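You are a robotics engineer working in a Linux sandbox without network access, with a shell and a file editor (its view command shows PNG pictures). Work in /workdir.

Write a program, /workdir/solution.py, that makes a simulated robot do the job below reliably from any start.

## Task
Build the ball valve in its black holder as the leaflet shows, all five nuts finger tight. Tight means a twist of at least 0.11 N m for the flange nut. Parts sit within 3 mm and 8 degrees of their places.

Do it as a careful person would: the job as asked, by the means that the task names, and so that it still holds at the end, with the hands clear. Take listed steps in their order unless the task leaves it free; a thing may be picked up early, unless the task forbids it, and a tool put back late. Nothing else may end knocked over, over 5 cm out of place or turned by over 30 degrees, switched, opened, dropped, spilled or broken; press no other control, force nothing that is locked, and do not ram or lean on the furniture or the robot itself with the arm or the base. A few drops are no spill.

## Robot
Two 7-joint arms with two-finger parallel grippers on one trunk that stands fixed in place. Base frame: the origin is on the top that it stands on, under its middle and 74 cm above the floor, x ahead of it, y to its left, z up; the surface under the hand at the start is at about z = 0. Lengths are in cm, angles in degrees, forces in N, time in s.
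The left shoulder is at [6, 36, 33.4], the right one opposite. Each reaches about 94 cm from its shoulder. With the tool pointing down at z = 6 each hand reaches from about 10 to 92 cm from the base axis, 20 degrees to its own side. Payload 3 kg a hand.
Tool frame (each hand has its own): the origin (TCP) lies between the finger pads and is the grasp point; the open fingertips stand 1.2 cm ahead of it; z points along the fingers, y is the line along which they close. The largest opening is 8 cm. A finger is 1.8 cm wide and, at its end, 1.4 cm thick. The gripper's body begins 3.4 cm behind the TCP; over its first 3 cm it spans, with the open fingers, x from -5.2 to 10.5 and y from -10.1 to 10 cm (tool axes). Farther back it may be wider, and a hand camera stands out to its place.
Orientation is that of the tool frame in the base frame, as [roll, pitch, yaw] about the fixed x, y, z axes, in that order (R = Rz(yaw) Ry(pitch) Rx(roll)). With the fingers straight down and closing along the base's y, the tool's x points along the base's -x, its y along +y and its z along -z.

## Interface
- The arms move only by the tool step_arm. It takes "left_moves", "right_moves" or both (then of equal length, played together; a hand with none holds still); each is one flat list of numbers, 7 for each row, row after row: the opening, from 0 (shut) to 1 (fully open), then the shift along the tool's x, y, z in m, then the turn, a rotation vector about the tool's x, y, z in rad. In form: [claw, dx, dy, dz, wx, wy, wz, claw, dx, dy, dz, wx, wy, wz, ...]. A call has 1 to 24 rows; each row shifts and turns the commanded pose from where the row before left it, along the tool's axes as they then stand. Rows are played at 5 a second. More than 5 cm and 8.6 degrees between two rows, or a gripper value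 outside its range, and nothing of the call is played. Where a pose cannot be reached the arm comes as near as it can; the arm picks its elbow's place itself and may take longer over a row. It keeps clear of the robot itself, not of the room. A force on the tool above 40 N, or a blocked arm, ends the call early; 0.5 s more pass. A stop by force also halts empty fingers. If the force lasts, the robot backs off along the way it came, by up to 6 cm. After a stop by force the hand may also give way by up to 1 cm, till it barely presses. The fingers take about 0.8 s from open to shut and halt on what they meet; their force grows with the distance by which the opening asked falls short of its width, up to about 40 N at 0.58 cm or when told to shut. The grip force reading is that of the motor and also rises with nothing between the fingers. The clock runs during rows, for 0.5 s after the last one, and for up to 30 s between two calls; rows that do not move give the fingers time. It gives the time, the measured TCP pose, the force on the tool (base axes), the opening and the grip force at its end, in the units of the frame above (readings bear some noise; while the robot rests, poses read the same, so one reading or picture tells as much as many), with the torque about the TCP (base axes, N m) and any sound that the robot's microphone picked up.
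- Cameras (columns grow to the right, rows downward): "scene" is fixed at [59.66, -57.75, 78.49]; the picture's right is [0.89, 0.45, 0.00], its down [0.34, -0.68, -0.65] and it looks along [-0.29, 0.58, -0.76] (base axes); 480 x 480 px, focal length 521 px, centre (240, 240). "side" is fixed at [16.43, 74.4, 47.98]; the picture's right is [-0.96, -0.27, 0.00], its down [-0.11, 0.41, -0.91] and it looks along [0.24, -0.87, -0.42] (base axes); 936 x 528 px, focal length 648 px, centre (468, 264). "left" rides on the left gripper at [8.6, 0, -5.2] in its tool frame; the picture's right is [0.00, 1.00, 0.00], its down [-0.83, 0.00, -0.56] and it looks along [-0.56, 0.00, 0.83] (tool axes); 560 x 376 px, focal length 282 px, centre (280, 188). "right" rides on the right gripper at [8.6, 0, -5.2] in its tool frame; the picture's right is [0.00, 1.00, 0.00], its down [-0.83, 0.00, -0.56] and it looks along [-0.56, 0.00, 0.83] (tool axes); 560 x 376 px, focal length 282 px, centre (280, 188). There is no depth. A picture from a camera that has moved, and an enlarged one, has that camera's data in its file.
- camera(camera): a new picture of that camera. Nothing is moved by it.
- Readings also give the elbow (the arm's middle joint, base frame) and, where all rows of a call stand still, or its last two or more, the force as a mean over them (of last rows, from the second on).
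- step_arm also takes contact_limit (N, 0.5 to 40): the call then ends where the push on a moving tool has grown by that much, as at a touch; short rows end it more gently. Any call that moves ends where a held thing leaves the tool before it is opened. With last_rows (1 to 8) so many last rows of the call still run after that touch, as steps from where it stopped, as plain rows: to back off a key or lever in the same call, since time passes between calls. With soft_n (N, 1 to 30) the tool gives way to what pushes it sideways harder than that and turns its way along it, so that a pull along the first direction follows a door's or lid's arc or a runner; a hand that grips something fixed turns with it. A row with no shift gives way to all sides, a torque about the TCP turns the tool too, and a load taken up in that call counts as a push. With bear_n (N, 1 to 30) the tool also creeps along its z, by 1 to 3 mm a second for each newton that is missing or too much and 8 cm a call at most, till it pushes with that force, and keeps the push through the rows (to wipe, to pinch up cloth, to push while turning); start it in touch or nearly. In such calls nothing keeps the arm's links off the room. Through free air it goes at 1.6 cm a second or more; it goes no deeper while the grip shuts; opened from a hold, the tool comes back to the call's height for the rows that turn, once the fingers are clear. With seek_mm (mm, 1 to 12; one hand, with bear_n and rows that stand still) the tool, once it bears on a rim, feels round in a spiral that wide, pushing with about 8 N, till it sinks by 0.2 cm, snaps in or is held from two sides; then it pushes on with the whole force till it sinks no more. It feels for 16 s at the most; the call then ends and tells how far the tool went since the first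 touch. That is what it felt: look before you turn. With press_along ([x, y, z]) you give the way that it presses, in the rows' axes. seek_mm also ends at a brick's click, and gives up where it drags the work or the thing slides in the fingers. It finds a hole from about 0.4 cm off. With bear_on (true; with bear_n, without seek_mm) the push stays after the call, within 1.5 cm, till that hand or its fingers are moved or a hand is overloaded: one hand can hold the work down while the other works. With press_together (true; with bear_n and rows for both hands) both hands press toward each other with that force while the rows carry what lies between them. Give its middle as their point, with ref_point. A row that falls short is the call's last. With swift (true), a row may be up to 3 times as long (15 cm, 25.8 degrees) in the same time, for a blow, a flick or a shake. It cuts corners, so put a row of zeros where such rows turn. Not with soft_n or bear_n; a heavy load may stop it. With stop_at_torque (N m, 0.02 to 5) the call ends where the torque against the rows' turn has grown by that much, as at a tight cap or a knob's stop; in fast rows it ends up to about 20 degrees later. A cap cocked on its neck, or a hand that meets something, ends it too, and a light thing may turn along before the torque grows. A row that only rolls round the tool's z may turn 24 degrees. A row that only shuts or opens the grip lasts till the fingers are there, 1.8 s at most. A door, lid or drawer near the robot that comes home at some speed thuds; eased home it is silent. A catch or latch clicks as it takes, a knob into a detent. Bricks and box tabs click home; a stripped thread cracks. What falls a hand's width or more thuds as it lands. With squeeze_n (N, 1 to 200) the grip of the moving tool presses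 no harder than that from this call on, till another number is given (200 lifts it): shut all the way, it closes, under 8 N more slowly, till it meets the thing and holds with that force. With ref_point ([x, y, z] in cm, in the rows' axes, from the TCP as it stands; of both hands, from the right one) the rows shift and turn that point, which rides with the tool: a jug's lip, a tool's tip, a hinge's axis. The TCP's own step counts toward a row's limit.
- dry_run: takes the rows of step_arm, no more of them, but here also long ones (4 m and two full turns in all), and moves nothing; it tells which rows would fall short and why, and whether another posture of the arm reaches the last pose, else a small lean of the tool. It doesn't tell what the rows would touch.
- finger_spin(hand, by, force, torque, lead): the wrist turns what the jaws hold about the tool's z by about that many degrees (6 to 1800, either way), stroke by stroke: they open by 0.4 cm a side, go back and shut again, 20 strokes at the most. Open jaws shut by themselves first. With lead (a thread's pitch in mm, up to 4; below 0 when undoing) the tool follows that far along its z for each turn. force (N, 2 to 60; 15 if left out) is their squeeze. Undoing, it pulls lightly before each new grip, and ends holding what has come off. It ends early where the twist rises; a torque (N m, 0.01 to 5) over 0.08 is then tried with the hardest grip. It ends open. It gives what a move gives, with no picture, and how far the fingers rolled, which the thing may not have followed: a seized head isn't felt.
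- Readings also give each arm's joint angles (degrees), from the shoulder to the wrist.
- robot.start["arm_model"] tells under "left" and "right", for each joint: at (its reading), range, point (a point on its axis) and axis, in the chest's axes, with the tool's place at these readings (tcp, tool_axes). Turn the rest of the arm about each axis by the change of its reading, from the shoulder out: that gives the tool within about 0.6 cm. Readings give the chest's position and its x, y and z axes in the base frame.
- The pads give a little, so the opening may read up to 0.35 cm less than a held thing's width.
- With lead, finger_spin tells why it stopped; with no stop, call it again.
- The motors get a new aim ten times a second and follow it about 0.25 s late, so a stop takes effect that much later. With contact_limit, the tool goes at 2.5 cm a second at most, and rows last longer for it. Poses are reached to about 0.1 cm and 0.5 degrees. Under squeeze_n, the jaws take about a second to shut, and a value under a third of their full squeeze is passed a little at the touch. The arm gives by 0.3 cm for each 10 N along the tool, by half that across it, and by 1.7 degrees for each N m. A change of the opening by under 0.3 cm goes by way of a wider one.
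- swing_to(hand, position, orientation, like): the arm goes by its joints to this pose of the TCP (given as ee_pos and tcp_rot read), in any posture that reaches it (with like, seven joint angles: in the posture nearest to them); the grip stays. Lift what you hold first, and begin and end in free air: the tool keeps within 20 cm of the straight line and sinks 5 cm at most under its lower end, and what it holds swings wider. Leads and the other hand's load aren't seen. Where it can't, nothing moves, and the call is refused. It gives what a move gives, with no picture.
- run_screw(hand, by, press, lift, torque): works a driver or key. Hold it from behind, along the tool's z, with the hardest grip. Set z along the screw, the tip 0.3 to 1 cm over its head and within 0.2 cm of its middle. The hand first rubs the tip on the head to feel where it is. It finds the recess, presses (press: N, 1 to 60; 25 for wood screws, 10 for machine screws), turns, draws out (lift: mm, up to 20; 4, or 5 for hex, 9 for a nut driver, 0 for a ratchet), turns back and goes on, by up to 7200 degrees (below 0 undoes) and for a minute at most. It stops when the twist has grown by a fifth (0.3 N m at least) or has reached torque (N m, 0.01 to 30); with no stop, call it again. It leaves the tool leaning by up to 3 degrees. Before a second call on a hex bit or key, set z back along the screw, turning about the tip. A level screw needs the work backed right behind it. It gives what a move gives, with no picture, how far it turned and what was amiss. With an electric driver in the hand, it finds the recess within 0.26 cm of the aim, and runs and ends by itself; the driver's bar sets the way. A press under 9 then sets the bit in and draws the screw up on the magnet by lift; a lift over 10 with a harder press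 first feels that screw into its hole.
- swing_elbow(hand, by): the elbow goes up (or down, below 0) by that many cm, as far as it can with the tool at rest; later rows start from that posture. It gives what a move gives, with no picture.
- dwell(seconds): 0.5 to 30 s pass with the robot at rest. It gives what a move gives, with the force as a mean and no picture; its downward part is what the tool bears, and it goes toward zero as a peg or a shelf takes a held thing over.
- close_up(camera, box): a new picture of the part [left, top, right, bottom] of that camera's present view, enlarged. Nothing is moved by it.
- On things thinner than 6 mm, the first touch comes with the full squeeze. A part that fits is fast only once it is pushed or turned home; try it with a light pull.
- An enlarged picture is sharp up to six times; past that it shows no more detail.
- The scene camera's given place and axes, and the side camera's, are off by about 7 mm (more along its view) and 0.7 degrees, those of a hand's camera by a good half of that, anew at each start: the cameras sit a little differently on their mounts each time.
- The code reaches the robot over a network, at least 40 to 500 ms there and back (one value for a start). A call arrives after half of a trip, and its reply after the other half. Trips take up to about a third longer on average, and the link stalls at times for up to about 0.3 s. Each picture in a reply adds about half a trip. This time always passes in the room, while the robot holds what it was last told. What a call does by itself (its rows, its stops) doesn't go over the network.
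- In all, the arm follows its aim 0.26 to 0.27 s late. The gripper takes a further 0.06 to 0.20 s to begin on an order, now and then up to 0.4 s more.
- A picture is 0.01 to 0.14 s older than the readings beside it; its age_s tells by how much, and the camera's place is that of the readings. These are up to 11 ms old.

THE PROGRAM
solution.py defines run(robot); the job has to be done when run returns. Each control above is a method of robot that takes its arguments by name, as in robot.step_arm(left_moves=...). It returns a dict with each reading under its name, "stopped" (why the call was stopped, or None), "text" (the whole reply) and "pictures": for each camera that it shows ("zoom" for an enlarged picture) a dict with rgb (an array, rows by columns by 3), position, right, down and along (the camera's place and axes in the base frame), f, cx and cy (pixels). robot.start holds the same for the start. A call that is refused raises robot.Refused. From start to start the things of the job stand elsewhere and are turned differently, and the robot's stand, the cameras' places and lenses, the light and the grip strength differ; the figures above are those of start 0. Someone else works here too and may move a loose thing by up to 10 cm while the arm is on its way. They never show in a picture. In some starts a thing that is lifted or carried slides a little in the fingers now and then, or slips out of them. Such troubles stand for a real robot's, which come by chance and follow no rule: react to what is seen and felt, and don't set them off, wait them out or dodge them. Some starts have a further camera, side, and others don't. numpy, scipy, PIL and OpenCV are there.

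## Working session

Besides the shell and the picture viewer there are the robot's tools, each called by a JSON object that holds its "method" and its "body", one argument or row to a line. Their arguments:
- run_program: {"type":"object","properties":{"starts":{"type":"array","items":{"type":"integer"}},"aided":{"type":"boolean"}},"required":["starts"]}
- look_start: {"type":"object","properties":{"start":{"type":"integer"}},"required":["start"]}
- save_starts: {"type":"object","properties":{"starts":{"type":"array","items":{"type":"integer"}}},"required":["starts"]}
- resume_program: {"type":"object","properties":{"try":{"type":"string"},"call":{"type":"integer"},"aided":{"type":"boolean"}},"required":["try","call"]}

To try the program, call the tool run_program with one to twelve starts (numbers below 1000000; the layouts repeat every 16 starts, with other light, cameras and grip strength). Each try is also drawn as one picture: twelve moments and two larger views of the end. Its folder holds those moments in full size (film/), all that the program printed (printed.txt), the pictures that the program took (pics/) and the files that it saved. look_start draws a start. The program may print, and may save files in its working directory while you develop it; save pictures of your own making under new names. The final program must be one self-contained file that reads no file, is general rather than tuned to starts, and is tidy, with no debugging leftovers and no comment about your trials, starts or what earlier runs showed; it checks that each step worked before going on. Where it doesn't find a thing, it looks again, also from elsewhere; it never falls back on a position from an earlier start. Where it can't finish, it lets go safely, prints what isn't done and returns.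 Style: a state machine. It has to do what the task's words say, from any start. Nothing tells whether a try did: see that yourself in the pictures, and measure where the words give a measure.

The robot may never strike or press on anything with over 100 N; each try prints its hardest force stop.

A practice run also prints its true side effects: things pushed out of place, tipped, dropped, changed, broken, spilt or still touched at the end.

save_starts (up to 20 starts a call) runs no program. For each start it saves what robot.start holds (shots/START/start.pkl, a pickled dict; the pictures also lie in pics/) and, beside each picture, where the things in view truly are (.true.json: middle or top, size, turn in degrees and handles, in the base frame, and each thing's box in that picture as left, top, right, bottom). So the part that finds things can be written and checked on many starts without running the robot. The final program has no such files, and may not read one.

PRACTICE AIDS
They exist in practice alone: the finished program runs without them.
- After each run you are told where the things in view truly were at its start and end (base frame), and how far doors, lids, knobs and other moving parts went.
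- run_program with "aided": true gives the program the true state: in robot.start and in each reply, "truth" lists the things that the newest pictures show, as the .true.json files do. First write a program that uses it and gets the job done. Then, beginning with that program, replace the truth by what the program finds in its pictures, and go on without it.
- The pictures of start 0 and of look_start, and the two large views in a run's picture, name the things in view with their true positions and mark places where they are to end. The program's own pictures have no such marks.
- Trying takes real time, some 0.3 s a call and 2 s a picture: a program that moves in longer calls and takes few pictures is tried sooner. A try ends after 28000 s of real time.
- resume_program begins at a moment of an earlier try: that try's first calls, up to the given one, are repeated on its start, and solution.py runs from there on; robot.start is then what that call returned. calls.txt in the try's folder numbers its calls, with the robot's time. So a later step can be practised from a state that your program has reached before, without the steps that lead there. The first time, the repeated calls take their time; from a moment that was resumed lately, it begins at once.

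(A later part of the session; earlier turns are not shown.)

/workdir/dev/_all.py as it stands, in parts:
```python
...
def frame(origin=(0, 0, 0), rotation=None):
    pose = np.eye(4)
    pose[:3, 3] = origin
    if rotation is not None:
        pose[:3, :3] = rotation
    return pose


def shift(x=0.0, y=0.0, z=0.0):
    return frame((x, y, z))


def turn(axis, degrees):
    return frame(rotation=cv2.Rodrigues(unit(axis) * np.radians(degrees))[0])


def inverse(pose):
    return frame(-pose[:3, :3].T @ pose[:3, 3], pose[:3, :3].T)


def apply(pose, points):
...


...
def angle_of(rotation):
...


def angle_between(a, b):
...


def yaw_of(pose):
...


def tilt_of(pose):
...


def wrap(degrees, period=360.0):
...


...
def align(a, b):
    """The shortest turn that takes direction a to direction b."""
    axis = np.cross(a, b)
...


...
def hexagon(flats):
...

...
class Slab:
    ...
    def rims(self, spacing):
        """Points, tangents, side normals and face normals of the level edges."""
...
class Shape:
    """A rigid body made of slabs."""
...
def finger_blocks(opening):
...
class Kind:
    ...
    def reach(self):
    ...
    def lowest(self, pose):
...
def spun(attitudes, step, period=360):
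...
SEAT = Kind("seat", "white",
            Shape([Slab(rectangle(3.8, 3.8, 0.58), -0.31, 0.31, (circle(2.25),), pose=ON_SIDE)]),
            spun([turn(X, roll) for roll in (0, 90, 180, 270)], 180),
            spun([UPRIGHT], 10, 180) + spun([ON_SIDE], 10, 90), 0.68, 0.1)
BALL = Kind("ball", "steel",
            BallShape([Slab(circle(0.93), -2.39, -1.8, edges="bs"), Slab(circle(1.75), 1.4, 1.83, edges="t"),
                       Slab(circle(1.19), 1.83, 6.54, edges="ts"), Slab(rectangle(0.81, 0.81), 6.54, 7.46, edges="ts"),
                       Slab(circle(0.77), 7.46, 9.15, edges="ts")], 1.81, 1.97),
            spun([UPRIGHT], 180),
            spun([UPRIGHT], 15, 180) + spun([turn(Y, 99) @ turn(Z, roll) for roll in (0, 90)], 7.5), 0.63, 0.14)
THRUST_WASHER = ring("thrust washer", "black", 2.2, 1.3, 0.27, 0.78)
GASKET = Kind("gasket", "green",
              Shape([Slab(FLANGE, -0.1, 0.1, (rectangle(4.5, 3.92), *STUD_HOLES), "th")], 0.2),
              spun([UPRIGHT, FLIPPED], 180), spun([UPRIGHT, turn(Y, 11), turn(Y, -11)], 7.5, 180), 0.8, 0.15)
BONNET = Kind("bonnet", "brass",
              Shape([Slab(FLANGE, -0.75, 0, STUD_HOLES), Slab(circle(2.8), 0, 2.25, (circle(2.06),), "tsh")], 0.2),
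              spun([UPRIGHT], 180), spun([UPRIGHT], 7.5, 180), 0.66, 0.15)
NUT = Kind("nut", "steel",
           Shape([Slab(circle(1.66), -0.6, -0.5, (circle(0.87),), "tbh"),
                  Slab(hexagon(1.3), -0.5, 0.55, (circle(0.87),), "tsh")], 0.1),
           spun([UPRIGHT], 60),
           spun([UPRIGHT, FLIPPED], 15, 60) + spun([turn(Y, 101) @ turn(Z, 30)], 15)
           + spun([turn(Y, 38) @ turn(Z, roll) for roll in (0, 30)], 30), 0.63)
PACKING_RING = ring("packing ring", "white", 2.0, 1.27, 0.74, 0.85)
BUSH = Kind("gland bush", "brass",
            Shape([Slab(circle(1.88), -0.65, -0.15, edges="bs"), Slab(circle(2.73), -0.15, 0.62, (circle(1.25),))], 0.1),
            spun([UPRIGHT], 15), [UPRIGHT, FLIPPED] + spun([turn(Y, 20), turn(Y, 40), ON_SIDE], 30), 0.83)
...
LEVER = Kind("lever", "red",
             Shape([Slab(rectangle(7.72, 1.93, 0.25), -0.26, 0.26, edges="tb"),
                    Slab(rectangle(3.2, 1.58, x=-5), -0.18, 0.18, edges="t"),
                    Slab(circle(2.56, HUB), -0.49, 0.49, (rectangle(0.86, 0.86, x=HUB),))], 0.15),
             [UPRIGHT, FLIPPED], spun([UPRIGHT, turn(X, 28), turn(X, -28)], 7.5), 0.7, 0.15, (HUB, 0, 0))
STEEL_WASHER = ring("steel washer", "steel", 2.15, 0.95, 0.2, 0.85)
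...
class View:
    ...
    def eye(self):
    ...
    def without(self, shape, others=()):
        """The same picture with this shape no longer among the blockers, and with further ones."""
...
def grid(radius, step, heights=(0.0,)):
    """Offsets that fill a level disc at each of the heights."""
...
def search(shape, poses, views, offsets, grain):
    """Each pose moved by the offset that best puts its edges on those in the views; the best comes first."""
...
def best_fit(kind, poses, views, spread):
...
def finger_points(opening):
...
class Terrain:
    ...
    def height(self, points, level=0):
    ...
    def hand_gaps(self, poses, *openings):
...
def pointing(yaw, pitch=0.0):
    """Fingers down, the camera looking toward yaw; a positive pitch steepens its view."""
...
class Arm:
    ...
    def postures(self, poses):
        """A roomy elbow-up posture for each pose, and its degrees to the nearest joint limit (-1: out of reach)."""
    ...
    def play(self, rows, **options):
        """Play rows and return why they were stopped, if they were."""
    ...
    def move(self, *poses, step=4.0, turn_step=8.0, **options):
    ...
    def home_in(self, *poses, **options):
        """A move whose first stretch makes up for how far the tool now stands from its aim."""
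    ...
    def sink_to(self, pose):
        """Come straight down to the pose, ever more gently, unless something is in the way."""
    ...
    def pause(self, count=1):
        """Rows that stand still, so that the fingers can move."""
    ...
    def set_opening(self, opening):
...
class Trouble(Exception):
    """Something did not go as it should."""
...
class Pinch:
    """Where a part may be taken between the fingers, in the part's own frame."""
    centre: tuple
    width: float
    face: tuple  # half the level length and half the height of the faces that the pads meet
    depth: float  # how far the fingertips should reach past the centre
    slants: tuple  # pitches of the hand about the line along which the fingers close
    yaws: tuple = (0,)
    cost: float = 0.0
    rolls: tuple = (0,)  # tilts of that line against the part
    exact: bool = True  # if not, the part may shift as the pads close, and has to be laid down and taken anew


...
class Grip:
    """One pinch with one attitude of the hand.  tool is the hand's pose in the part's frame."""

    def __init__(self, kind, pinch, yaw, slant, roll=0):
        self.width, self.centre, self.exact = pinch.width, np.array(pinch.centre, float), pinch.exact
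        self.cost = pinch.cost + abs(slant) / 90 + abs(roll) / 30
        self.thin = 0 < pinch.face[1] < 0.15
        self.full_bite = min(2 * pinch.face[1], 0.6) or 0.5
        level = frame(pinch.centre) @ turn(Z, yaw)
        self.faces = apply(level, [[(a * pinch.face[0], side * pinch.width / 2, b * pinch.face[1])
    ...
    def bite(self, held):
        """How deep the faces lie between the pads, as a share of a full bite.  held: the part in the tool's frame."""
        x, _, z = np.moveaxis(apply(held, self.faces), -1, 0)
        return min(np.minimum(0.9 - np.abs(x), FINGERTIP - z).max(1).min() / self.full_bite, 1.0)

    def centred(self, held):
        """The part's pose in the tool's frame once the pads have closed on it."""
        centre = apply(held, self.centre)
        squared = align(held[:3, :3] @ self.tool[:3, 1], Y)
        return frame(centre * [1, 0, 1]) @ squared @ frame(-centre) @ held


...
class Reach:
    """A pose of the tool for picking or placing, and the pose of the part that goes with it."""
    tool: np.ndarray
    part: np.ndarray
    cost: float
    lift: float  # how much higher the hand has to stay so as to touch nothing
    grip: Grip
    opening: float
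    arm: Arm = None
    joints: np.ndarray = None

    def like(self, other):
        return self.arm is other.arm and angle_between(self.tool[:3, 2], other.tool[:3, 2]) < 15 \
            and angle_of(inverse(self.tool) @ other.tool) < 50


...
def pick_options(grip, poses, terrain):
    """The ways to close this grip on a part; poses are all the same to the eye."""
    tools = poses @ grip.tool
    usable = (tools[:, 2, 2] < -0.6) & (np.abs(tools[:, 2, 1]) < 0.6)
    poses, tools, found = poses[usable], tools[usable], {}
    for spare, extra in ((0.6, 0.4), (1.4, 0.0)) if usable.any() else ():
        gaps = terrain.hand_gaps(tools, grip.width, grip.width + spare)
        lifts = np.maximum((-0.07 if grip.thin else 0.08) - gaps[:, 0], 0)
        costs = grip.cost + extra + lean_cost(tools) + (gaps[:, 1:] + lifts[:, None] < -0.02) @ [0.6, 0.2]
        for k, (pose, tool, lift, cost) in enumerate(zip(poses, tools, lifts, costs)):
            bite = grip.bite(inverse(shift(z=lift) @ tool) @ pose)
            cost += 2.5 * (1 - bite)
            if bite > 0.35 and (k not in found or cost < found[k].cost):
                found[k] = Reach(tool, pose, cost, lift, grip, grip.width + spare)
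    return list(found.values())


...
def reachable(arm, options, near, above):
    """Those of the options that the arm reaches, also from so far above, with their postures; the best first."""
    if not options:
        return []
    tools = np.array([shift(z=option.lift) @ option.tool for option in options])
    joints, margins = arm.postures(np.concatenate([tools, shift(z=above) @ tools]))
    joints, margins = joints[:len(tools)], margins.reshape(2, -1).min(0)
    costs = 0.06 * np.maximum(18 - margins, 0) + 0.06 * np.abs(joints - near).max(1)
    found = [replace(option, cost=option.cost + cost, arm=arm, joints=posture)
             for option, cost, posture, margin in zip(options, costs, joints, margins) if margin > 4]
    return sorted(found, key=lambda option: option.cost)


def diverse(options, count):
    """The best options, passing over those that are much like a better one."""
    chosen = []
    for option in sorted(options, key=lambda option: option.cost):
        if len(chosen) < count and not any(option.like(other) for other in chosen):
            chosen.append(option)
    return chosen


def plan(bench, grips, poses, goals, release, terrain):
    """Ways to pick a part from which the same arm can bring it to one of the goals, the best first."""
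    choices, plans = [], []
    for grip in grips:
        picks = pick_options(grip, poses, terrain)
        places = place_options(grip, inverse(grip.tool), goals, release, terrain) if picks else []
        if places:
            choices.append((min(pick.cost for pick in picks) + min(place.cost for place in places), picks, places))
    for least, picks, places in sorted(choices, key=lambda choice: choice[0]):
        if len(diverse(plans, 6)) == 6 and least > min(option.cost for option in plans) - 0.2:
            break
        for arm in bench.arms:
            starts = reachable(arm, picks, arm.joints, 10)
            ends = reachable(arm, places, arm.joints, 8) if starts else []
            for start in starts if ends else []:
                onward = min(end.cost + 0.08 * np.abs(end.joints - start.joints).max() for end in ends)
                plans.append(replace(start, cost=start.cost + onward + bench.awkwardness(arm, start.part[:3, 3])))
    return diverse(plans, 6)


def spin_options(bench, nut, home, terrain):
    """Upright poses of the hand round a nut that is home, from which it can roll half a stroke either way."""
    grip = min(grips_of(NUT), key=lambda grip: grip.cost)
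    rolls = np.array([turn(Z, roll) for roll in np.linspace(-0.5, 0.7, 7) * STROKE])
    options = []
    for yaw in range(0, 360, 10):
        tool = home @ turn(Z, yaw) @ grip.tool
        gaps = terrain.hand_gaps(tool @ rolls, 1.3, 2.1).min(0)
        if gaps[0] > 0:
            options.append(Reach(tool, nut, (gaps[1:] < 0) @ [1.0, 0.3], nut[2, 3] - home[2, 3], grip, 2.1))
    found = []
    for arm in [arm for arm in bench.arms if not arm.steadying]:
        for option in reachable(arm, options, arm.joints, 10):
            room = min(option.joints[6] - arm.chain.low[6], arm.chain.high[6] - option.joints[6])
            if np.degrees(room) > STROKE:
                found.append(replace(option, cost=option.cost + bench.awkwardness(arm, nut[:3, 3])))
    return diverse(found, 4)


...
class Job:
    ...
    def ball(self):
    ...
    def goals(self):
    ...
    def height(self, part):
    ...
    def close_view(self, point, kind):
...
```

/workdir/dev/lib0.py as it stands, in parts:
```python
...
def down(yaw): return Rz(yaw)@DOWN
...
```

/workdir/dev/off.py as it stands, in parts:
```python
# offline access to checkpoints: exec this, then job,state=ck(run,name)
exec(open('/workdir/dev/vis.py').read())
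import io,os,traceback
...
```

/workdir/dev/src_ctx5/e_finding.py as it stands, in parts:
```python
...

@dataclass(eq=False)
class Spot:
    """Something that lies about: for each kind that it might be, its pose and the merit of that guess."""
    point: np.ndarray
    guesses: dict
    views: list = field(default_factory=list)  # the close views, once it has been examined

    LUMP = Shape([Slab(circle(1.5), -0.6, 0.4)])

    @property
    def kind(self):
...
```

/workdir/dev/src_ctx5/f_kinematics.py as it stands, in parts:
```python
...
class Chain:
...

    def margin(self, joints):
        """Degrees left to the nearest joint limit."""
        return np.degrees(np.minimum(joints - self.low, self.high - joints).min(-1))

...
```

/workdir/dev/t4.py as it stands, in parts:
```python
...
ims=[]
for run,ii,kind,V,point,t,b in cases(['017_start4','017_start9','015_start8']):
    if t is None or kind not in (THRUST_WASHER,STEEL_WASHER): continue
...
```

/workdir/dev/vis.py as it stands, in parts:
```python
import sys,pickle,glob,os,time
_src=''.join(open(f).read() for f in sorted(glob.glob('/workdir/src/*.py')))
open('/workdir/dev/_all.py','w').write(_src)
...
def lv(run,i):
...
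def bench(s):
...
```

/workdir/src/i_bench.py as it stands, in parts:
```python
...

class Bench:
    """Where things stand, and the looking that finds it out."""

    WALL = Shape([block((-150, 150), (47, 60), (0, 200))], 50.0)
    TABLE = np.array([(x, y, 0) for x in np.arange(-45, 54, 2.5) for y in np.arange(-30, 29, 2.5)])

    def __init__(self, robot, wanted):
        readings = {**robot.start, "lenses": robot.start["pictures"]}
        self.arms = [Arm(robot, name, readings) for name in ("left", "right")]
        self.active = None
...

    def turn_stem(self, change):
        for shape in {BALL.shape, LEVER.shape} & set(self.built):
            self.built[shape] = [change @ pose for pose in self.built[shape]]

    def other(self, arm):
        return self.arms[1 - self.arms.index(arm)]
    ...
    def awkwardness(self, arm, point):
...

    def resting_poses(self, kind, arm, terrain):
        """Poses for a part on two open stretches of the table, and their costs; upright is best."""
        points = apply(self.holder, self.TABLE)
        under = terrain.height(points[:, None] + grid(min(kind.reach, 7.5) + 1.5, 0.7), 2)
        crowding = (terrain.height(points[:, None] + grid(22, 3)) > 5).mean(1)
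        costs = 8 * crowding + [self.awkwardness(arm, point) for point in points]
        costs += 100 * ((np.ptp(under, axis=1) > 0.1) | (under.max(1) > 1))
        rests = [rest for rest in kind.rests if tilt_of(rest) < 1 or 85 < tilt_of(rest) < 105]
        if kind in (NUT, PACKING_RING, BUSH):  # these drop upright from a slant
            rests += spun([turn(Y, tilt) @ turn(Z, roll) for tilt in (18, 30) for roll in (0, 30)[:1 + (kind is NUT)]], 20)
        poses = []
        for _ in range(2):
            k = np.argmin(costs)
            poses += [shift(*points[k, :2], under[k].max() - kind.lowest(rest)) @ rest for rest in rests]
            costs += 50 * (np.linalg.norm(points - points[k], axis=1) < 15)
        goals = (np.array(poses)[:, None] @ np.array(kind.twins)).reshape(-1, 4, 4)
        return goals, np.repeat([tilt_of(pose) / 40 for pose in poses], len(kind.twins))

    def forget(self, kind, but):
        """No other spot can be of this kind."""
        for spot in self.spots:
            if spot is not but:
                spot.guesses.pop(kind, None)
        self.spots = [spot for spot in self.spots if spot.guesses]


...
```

```bash
cd /workdir; cat > src/j_grips.py <<'EOF'
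# ---------------------------------------------------------------- grips

FINGERTIP = 1.2
HOVER = 4.5
STROKE = 60.0  # degrees that a nut is turned between two grips


@dataclass
class Pinch:
    """Where a part may be taken between the fingers, in the part's own frame."""
    centre: tuple
    width: float
    face: tuple  # half the level length and half the height of the faces that the pads meet
    depth: float  # how far the fingertips should reach past the centre
    slants: tuple  # pitches of the hand about the line along which the fingers close
    yaws: tuple = (0,)
    rolls: tuple = (0,)  # tilts of that line against the part
    asides: tuple = (0,)  # shifts of the hand across its pads
    cost: float = 0.0
    exact: bool = True  # if not, the part may shift as the pads close, and has to be laid down and taken anew
    endwise: bool = False  # the fingers close along the part's axis


def either_way(*angles):
    return tuple(sorted({sign * angle for angle in angles for sign in (1, -1)}))


def toppled(centre, diameter, face, height, yaws=(0,)):
    """The pinches for a small round part that lies on its side or upside down."""
    return [Pinch(centre, diameter, face, 0.4, STEEP, yaws, asides=either_way(0, 0.4), cost=0.5, exact=False),
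            Pinch((0, 0, 0), height, (0.4, 0.4 * diameter), 0.5, either_way(0, 15), yaws, either_way(0, 10),
                  cost=0.8, exact=False, endwise=True)]


LEVEL, LEANING = either_way(0, 4, 8, 12, 20), either_way(0, 10, 20, 30, 40)
STEEP = either_way(48, 56, 64, 72, 82, 100, 120, 135, 143)
ALL_ROUND = tuple(range(0, 180, 15))
PINCHES = {
    SEAT: [Pinch((0, 0, 1.5), 0.62, (1.2, 0.38), 0.6, LEANING, (90,)),
           Pinch((0, 0, 0.9), 3.8, (0.3, 0.5), 0.5, STEEP, cost=0.5, exact=False)],
    BALL: [Pinch((0, 0, 7.0), 0.81, (0.4, 0.45), 0.4, LEANING, (0, 90)),
           Pinch((0, 0, 5.4), 1.19, (0, 0.5), 0.5, either_way(35, 48, 56, 64, 72), ALL_ROUND, cost=0.8),
           Pinch((0, 0, 3.4), 1.19, (0, 0.5), 0.6, either_way(64, 82, 100), ALL_ROUND, cost=0.8, exact=False)],
    THRUST_WASHER: [Pinch((0, 0, 0), 2.2, (0, 0.135), 0.45, LEVEL)],
    GASKET: [Pinch((x, 0, 0), 5.6, (0.5, 0.1), 0.5, LEVEL, rolls=either_way(0, 3, 6, 9, 12), cost=cost)
             for x, cost in ((3.0, 0), (2.4, 0.3), (1.5, 0.6), (0, 1))],
    BONNET: [Pinch((0, 0, 1.65), 2.8, (0, 0.6), 0.25, LEANING, ALL_ROUND)],
    NUT: [Pinch((0, 0, 0.05), 1.3, (0.35, 0.5), 0.25, LEANING),
          Pinch((0, 0, 0.05), 1.5, (0, 0.5), 0.25, LEANING, (30,), cost=0.5),
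          *toppled((0, 0, -0.55), 1.66, (0, 0), 1.18, (0, 30))],
    PACKING_RING: [Pinch((0, 0, 0), 2.0, (0, 0.37), 0.22, LEANING), *toppled((0, 0, 0), 2.0, (0, 0.37), 0.76)],
    BUSH: [Pinch((0, 0, 0.25), 2.73, (0, 0.37), 0.3, LEANING), *toppled((0, 0, 0.25), 2.73, (0, 0.37), 1.28)],
    LEVER: [Pinch((x, 0, 0), 1.93, (0.9, 0.26), 0.6, LEANING, (yaw,), rolls, cost=cost, exact=rolls == (0,))
            for x, yaw, cost in ((-2.8, 0, 0), (-1.6, 0, 0.5), (0, 0, 1), (-2.8, 180, 2))
            for rolls in ((0,), either_way(12, 24))],
    STEEL_WASHER: [Pinch((0, 0, 0), 2.15, (0, 0.1), 0.3, LEVEL)],
}


class Grip:
    """One pinch with one attitude of the hand.  tool is the hand's pose in the part's frame."""

    def __init__(self, kind, pinch, yaw, slant, roll=0, aside=0):
        self.width, self.centre, self.exact = pinch.width, np.array(pinch.centre, float), pinch.exact
        self.cost = pinch.cost + abs(slant) / 90 + abs(roll) / 30 + abs(aside) / 2
        self.thin = 0 < pinch.face[1] < 0.15
        self.full_bite = min(2 * pinch.face[1], 0.6) or 0.45
        level = frame(pinch.centre) @ turn(Z, yaw) @ turn(X, 90 * pinch.endwise)
        self.faces = apply(level, [[(a * pinch.face[0], side * pinch.width / 2, b * pinch.face[1])
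                                    for a in (-1, 0, 1) for b in np.linspace(-1, 1, 7)] for side in (1, -1)])
        steep = slant not in LEANING + LEVEL
        depth = pinch.depth + pinch.width / 2 * abs(np.sin(np.radians(roll)))
        aside += 0 if steep else 0.4 * np.clip(slant / 30, -1, 1)
        self.tool = level @ turn(X, roll) @ pointing(0, slant) @ shift(aside, 0, depth - FINGERTIP)
        away = -self.tool[:3, 2] if steep else level[:3, 2]
        opening = pinch.width * (1 + abs(roll) / 100) + 0.1
        fingers = Shape(finger_blocks(opening), 5.0)
        for _ in range(30):
            deeper = frame(-0.1 * away) @ self.tool
            if max(fingers.depth(apply(inverse(deeper), kind.shape.rims[0])).max(),
                   kind.shape.depth(apply(deeper, finger_points(opening))).max()) < 0:
                break
            self.tool = frame(0.05 * away) @ self.tool

    def bite(self, held):
        """How deep the faces lie between the pads, as a share of a full bite.  held: the part in the tool's frame."""
        x, _, z = np.moveaxis(apply(held, self.faces), -1, 0)
        return min(np.minimum(0.9 - np.abs(x), FINGERTIP - z).max(1).min() / self.full_bite, 1.0)

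    def centred(self, held):
        """The part's pose in the tool's frame once the pads have closed on it."""
        centre = apply(held, self.centre)
        squared = align(held[:3, :3] @ self.tool[:3, 1], Y)
        return frame(centre * [1, 0, 1]) @ squared @ frame(-centre) @ held


@functools.cache
def grips_of(kind):
    grips = [Grip(kind, pinch, *way) for pinch in PINCHES[kind]
             for way in itertools.product(pinch.yaws, pinch.slants, pinch.rolls, pinch.asides)]
    return [grip for grip in grips if grip.bite(inverse(grip.tool)) > 0.35]


@dataclass(eq=False)
class Reach:
    """A pose of the tool for picking or placing, and the pose of the part that goes with it."""
    tool: np.ndarray
    part: np.ndarray
    cost: float
    lift: float  # how much higher the hand has to stay so as to touch nothing
    grip: Grip
    opening: float
    arm: Arm = None
    joints: np.ndarray = None

    @property
    def raised(self):
        return shift(z=self.lift) @ self.tool

    @property
    def held(self):
        return inverse(self.raised) @ self.part

    def like(self, other):
        return self.arm is other.arm and angle_between(self.tool[:3, 2], other.tool[:3, 2]) < 15 \
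            and angle_of(inverse(self.tool) @ other.tool) < 50


def lean_cost(tools):
    return np.degrees(np.arccos(np.clip(-tools[:, 2, 2], -1, 1))) / 70


def pick_options(grip, poses, least_bite, terrain):
    """The ways to close this grip on a part; poses are all the same to the eye."""
    tools = poses @ grip.tool
    usable = (tools[:, 2, 2] < -0.6) & (np.abs(tools[:, 2, 1]) < 0.6)
    poses, tools, found = poses[usable], tools[usable], {}
    for spare, extra in ((0.6, 0.4), (1.4, 0.0)) if usable.any() else ():
        gaps = terrain.hand_gaps(tools, grip.width, grip.width + spare)
        lifts = np.maximum((-0.07 if grip.thin else 0.08) - gaps[:, 0], 0)
        costs = grip.cost + extra + lean_cost(tools) + (gaps[:, 1:] + lifts[:, None] < -0.02) @ [0.6, 0.2]
        for k, (pose, tool, lift, cost) in enumerate(zip(poses, tools, lifts, costs)):
            option = Reach(tool, pose, cost, lift, grip, grip.width + spare)
            bite = grip.bite(option.held)
            option.cost += 2.5 * (1 - bite)
            if bite > least_bite and (k not in found or option.cost < found[k].cost):
                found[k] = option
    return list(found.values())


def place_options(grip, held, goals, terrain):
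    """The ways to bring the held part to one of the goals, or to just above it."""
    tools = goals.poses @ inverse(held)
    usable = (tools[:, 2, 2] < -0.3) & (np.abs(tools[:, 2, 1]) < 0.6)
    poses, tools = goals.poses[usable], tools[usable]
    if not usable.any():
        return []
    lifts = np.maximum(0.1 - terrain.hand_gaps(tools, grip.width, grip.width + 0.8), 0)
    tight = lifts[:, 1] > goals.drop
    chosen = np.where(tight, lifts[:, 0], lifts[:, 1])
    costs = 0.4 * tight + 0.15 * (lifts[:, 2] > goals.drop) + 0.6 * chosen / goals.drop + 0.5 * lean_cost(tools)
    return [Reach(tool, pose, cost, lift, grip, grip.width + 0.8)
            for tool, pose, cost, lift in zip(tools, poses, costs + goals.costs[usable], chosen) if lift <= goals.drop]


def reachable(arm, options, above):
    """Those of the options that the arm reaches, also from so far above, with their postures; the best first."""
    if not options:
        return []
    tools = np.array([option.raised for option in options])
    joints, margins = arm.postures(np.concatenate([tools, shift(z=above) @ tools]))
    joints, margins = joints[:len(tools)], margins.reshape(2, -1).min(0)
    costs = 0.06 * np.maximum(18 - margins, 0) + 0.06 * np.abs(joints - arm.joints).max(1)
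    found = [replace(option, cost=option.cost + cost, arm=arm, joints=posture)
             for option, cost, posture, margin in zip(options, costs, joints, margins) if margin > 4]
    return cheapest(found)


def cheapest(options, count=None):
    return sorted(options, key=lambda option: option.cost)[:count]


def diverse(options, count):
    """The best options, passing over those that are much like a better one."""
    chosen = []
    for option in cheapest(options):
        if len(chosen) < count and not any(option.like(other) for other in chosen):
            chosen.append(option)
    return chosen


def plan(bench, grips, poses, least_bite, goals, terrain):
    """Ways to pick a part from which the same arm can bring it to one of the goals, the best first."""
    choices, plans = [], []
    for grip in grips:
        picks = cheapest(pick_options(grip, poses, least_bite, terrain))
        places = cheapest(place_options(grip, picks[0].held, goals, terrain), 40) if picks else []
        if places:
            choices.append((picks[0].cost + places[0].cost, picks, places))
    for least, picks, places in sorted(choices, key=lambda choice: choice[0]):
        if plans and least > cheapest(plans)[0].cost + (-0.2 if len(diverse(plans, 6)) == 6 else 1.0):
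            break
        for arm in bench.arms:
            starts = reachable(arm, picks, 10)
            ends = reachable(arm, places, 8) if starts else []
            for start in starts if ends else []:
                onward = min(end.cost + 0.08 * np.abs(end.joints - start.joints).max() for end in ends)
                plans.append(replace(start, cost=start.cost + onward + bench.awkwardness(arm, start.part[:3, 3])))
    return diverse(plans, 6)


def free_options(bench, options, point):
    """The options that an arm which is not steadying the lever reaches, the best first."""
    return cheapest([replace(option, cost=option.cost + bench.awkwardness(arm, point))
                     for arm in bench.arms if not arm.steadying for option in reachable(arm, options, 10)])


def spin_options(bench, nut, home):
    """Upright poses of the hand round a nut that is home, from which it can roll half a stroke either way."""
    grip, terrain, options = cheapest(grips_of(NUT))[0], bench.terrain(without=NUT.shape), []
    rolls = np.array([turn(Z, roll) for roll in np.linspace(-0.6, 0.7, 7) * STROKE])
    for yaw in range(0, 360, 10):
        tool = home @ turn(Z, yaw) @ grip.tool
        gaps = terrain.hand_gaps(tool @ rolls, 1.3, 2.1).min(0)
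        if gaps[0] > 0:
            options.append(Reach(tool, home, (gaps[1:] < 0) @ [1.0, 0.3], nut[2, 3] - home[2, 3], grip, 2.1))
    return diverse([option for option in free_options(bench, options, nut[:3, 3])
                    if option.arm.chain.margin(option.joints, 6) > STROKE], 4)


def squaring_options(bench, ball):
    """Ways to take the square of the stem, above the gland bush."""
    terrain, options = bench.terrain(without=BALL.shape), []
    for yaw, slant in itertools.product(range(0, 360, 90), either_way(0, 10, 20)):
        grip = Grip(BALL, PINCHES[BALL][0], yaw, slant)
        lift = max(0.15 - terrain.hand_gaps(ball[None] @ grip.tool, 0.8, 2.4)[0, 0], 0)
        if lift < 0.4:
            options.append(Reach(ball @ grip.tool, ball, grip.cost + lift, lift, grip, 2.4))
    return diverse(free_options(bench, options, ball[:3, 3]), 4)


def steadying_options(bench, lever):
    """Ways to set the fingers as a fork round the lever's end, which leave room for the other hand above the stem."""
    pinch, terrain, options = Pinch((2.7, 0, 0), 1.93, (0.9, 0.26), 1.2, ()), bench.terrain(without=LEVER.shape), []
    arm = max(bench.arms, key=lambda arm: arm.base @ lever[:3, 0])
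    for (yaw, side), slant in itertools.product(((0, 1), (180, -1)), (25, 35, 45, 55, 65, 75)):
        grip = Grip(LEVER, pinch, yaw, side * slant)
        if terrain.hand_gaps(lever[None] @ grip.tool, 4.0)[0, 2] > 0:
            options.append(Reach(lever @ grip.tool, lever, abs(slant - 55) / 30 + 0.5 * (side > 0), 0.0, grip, 4.0))
    return reachable(arm, options, 8)


EOF
cat > /tmp/ed2.py <<'EOF'
from dev.sub import sub
sub('src/f_kinematics.py','''    def margin(self, joints):
        """Degrees left to the nearest joint limit."""
        return np.degrees(np.minimum(joints - self.low, self.high - joints).min(-1))''','''    def margin(self, joints, first=0):
        """Degrees left to the nearest limit of the joints from the first on."""
        return np.degrees(np.minimum(joints - self.low, self.high - joints)[..., first:].min(-1))''')
f='src/i_bench.py'
sub(f,'''class Bench:
''','''@dataclass
class Goals:
    """Poses to which a part may be brought, what each costs, and from how high above them it may be let go."""
    poses: np.ndarray
    costs: np.ndarray
    drop: float


class Bench:
''')
s=open(f).read(); a=s.index('    def resting_poses'); b=s.index('    def forget')
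s=s[:a]+'''    def resting_places(self, kind, arm, terrain):
        """Goals on two open stretches of the table.  Upright is best; a part on its side should point at the arm."""
        points = apply(self.holder, self.TABLE)
        under = terrain.height(points[:, None] + grid(min(kind.reach, 7.5) + 2.5, 0.7), 2)
        crowding = (terrain.height(points[:, None] + grid(22, 3)) > 5).mean(1)
        costs = 8 * crowding + [self.awkwardness(arm, point) for point in points]
        costs += 100 * ((np.ptp(under, axis=1) > 0.1) | (under.max(1) > 1))
        rests = [rest for rest in kind.rests if tilt_of(rest) < 1 or 85 < tilt_of(rest) < 105]
        if kind in (NUT, PACKING_RING, BUSH):  # these drop upright from a slant
            rests += spun([turn(Y, tilt) @ turn(Z, 30) for tilt in (18, 30)], 20)
        poses, worths = [], []
        for _ in range(2):
            k = np.argmin(costs)
            for rest in rests:
                poses.append(shift(*points[k, :2], under[k].max() - kind.lowest(rest)) @ rest)
                astray = angle_between(rest[:3, 2], arm.base - points[k]) / 90
                worths.append(tilt_of(rest) / 50 + (1 + astray) * (tilt_of(rest) > 60))
            costs += 50 * (np.linalg.norm(points - points[k], axis=1) < 15)
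        poses = (np.array(poses)[:, None] @ np.array(kind.twins)).reshape(-1, 4, 4)
        return Goals(poses, np.repeat(worths, len(kind.twins)), 0.3 if kind in (BALL, SEAT) else 0.7)

'''+s[b:]
open(f,'w').write(s)
sub(f,'''    def turn_stem(self, change):
        for shape in {BALL.shape, LEVER.shape} & set(self.built):
            self.built[shape] = [change @ pose for pose in self.built[shape]]

''','')
EOF
python3 - < /tmp/ed2.py; sed -n '/^class Spot/,/^def guess/p' src/e_finding.py | head -5; tail -c 200 src/i_bench.py | cat -A | tail -4
```

```text
class Spot:
    """Something that lies about: for each kind that it might be, its pose and the merit of that guess."""
    point: np.ndarray
    guesses: dict
    views: list = field(default_factory=list)  # the close views, once it has been examined
    away = (height + camera[2, 3] - point[2]) / camera[2, 2]$
    return frame(point + away * camera[:3, 2] - camera[:3, 3]) @ attitude$
$
$
```

```bash
cd /workdir; cat > src/k_nuts.py <<'EOF'
# ---------------------------------------------------------------- turning nuts

THREAD_PITCH = 0.125
SNUG = 0.1  # the twist, in N m, that ends the quick strokes
TIGHT = 0.17  # the twist that a nut is left with
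TIGHT_ENOUGH = 0.135  # what has to do where the fingers keep slipping on the hexagon


class Spanner:
    """A hand that stands round a nut and turns it.  Rolls count clockwise as seen from above."""

    def __init__(self, bench, reach, nut):
        self.bench, self.arm, self.reach, self.nut = bench, reach.arm, reach, nut
        self.turned = 0.0  # degrees that the nut has gone under the hardest grip

    @property
    def height(self):
        return max(self.nut[2, 3] - self.reach.part[2, 3], 0.0)

    def tool(self, roll):
        axis = self.reach.part[:3, 3]
        return shift(z=self.height) @ frame(axis) @ turn(Z, -roll) @ frame(-axis) @ self.reach.tool

    def fasten(self):
        """Run the nut down, tighten it and draw back."""
        self.arm.sink_to(self.tool(-STROKE / 2))
        needed, snug = TIGHT, self.height < 0.2
        for _ in range(30):
            before = self.height
            twist = self.tighten(needed) if snug else SNUG * self.spin(STROKE, 1.1, stop_at_torque=SNUG)
            self.arm.set_opening(self.reach.opening)
            if snug and twist > needed and self.height < 0.3:
                self.arm.move(shift(z=HOVER) @ self.arm.aim)
                return
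            self.stand_at(-STROKE / 2)
            self.measure()
            if snug and twist > needed:  # jammed on the way: back it off
                self.stand_at(STROKE / 2)
                self.spin(-STROKE, 0)
                self.measure()
                self.stand_at(-STROKE / 2)
                twist = 0
            needed = max(needed - 0.012 * (snug and twist > TIGHT_ENOUGH), TIGHT_ENOUGH)
            snug = twist > 0.05 or self.height < 0.1 or not snug and before - self.height < 0.04
        raise Trouble("it does not get tight")

    def stand_at(self, roll):
        self.arm.move(self.tool(roll))
        self.arm.home_in(self.tool(roll), step=0.15)

    def spin(self, stroke, claw, **options):
        """One turn in quick strokes; says whether they were stopped."""
        arm, rows = self.arm, []
        for arm.claw, degrees, sink in ((claw, stroke, THREAD_PITCH * stroke / 360), (self.reach.opening, -stroke, 0)) * 6:
            rows += arm.pause() + arm.rolls(degrees, sink)
        return bool(arm.play(rows, **options))

    def tighten(self, needed):
        """One slow stroke with the hardest grip, set square on the flats.  Returns the twist that the nut bore."""
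        arm = self.arm
        square = yaw_of(self.tool(0) @ inverse(self.reach.grip.tool)) - yaw_of(self.nut)
        roll = wrap(square + 5, 60) - 5
        self.stand_at(roll)
        arm.set_opening(0)
        narrowest, twist, borne = arm.opening, 0.0, 0.0
        if narrowest < 0.9:
            arm.set_opening(self.reach.opening)
            raise Trouble("it is not between the fingers")
        while roll < 0.6 * STROKE and borne <= needed and arm.opening < narrowest + 0.1:
            degrees = float(np.clip(60 * (TIGHT - twist), 3, 8)) if roll != wrap(square + 5, 60) - 5 else 3.0
            arm.play(arm.rolls(degrees, THREAD_PITCH * degrees / 360))
            roll, self.turned = roll + degrees, self.turned + degrees
            narrowest, twist = min(narrowest, arm.opening), (twist + 2 * arm.torque) / 3
            if twist > needed - 0.055:
                twist = arm.steady_torque()
                borne = max(borne, twist)
        return borne or min(twist, SNUG)

    def measure(self):
        """Follow the nut's height and the turn of its hexagon."""
        poses = [self.nut @ turn(Z, yaw) for yaw in range(0, 60, 10)]
        for roll in (-20, 0, 20):
            view = self.bench.close_view(self.arm, self.nut[:3, 3], 4.2).without(NUT.shape)
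            found = search(NUT.shape, poses, [view], grid(0, 1, np.arange(-0.25, 0.16, 0.04)), 0.05)[:2]
            nut, worth = best_fit(NUT, [pose for _, pose in found], [view], (0.02, 0.02, 0.1, 0.5, 0.5, 8))
            if worth > 0.7:
                self.nut = nut
                return
            self.stand_at(roll)
        raise Trouble("it is no longer to be seen")


EOF
git -C /workdir status 2>/dev/null | head -1; python3 - <<'EOF'
exec(open('/workdir/dev/vis.py').read().replace("glob.glob('/workdir/src/*.py')","glob.glob('/workdir/dev/src_ctx5/*.py')"))
ims=[lv('017_start4',i).rgb for i in (132,133,134,150,207,210)]
cv2.imwrite('/workdir/v/a.png',np.vstack([np.hstack(ims[:3]),np.hstack(ims[3:])])[...,::-1])
EOF
```

```text
(no output)
```

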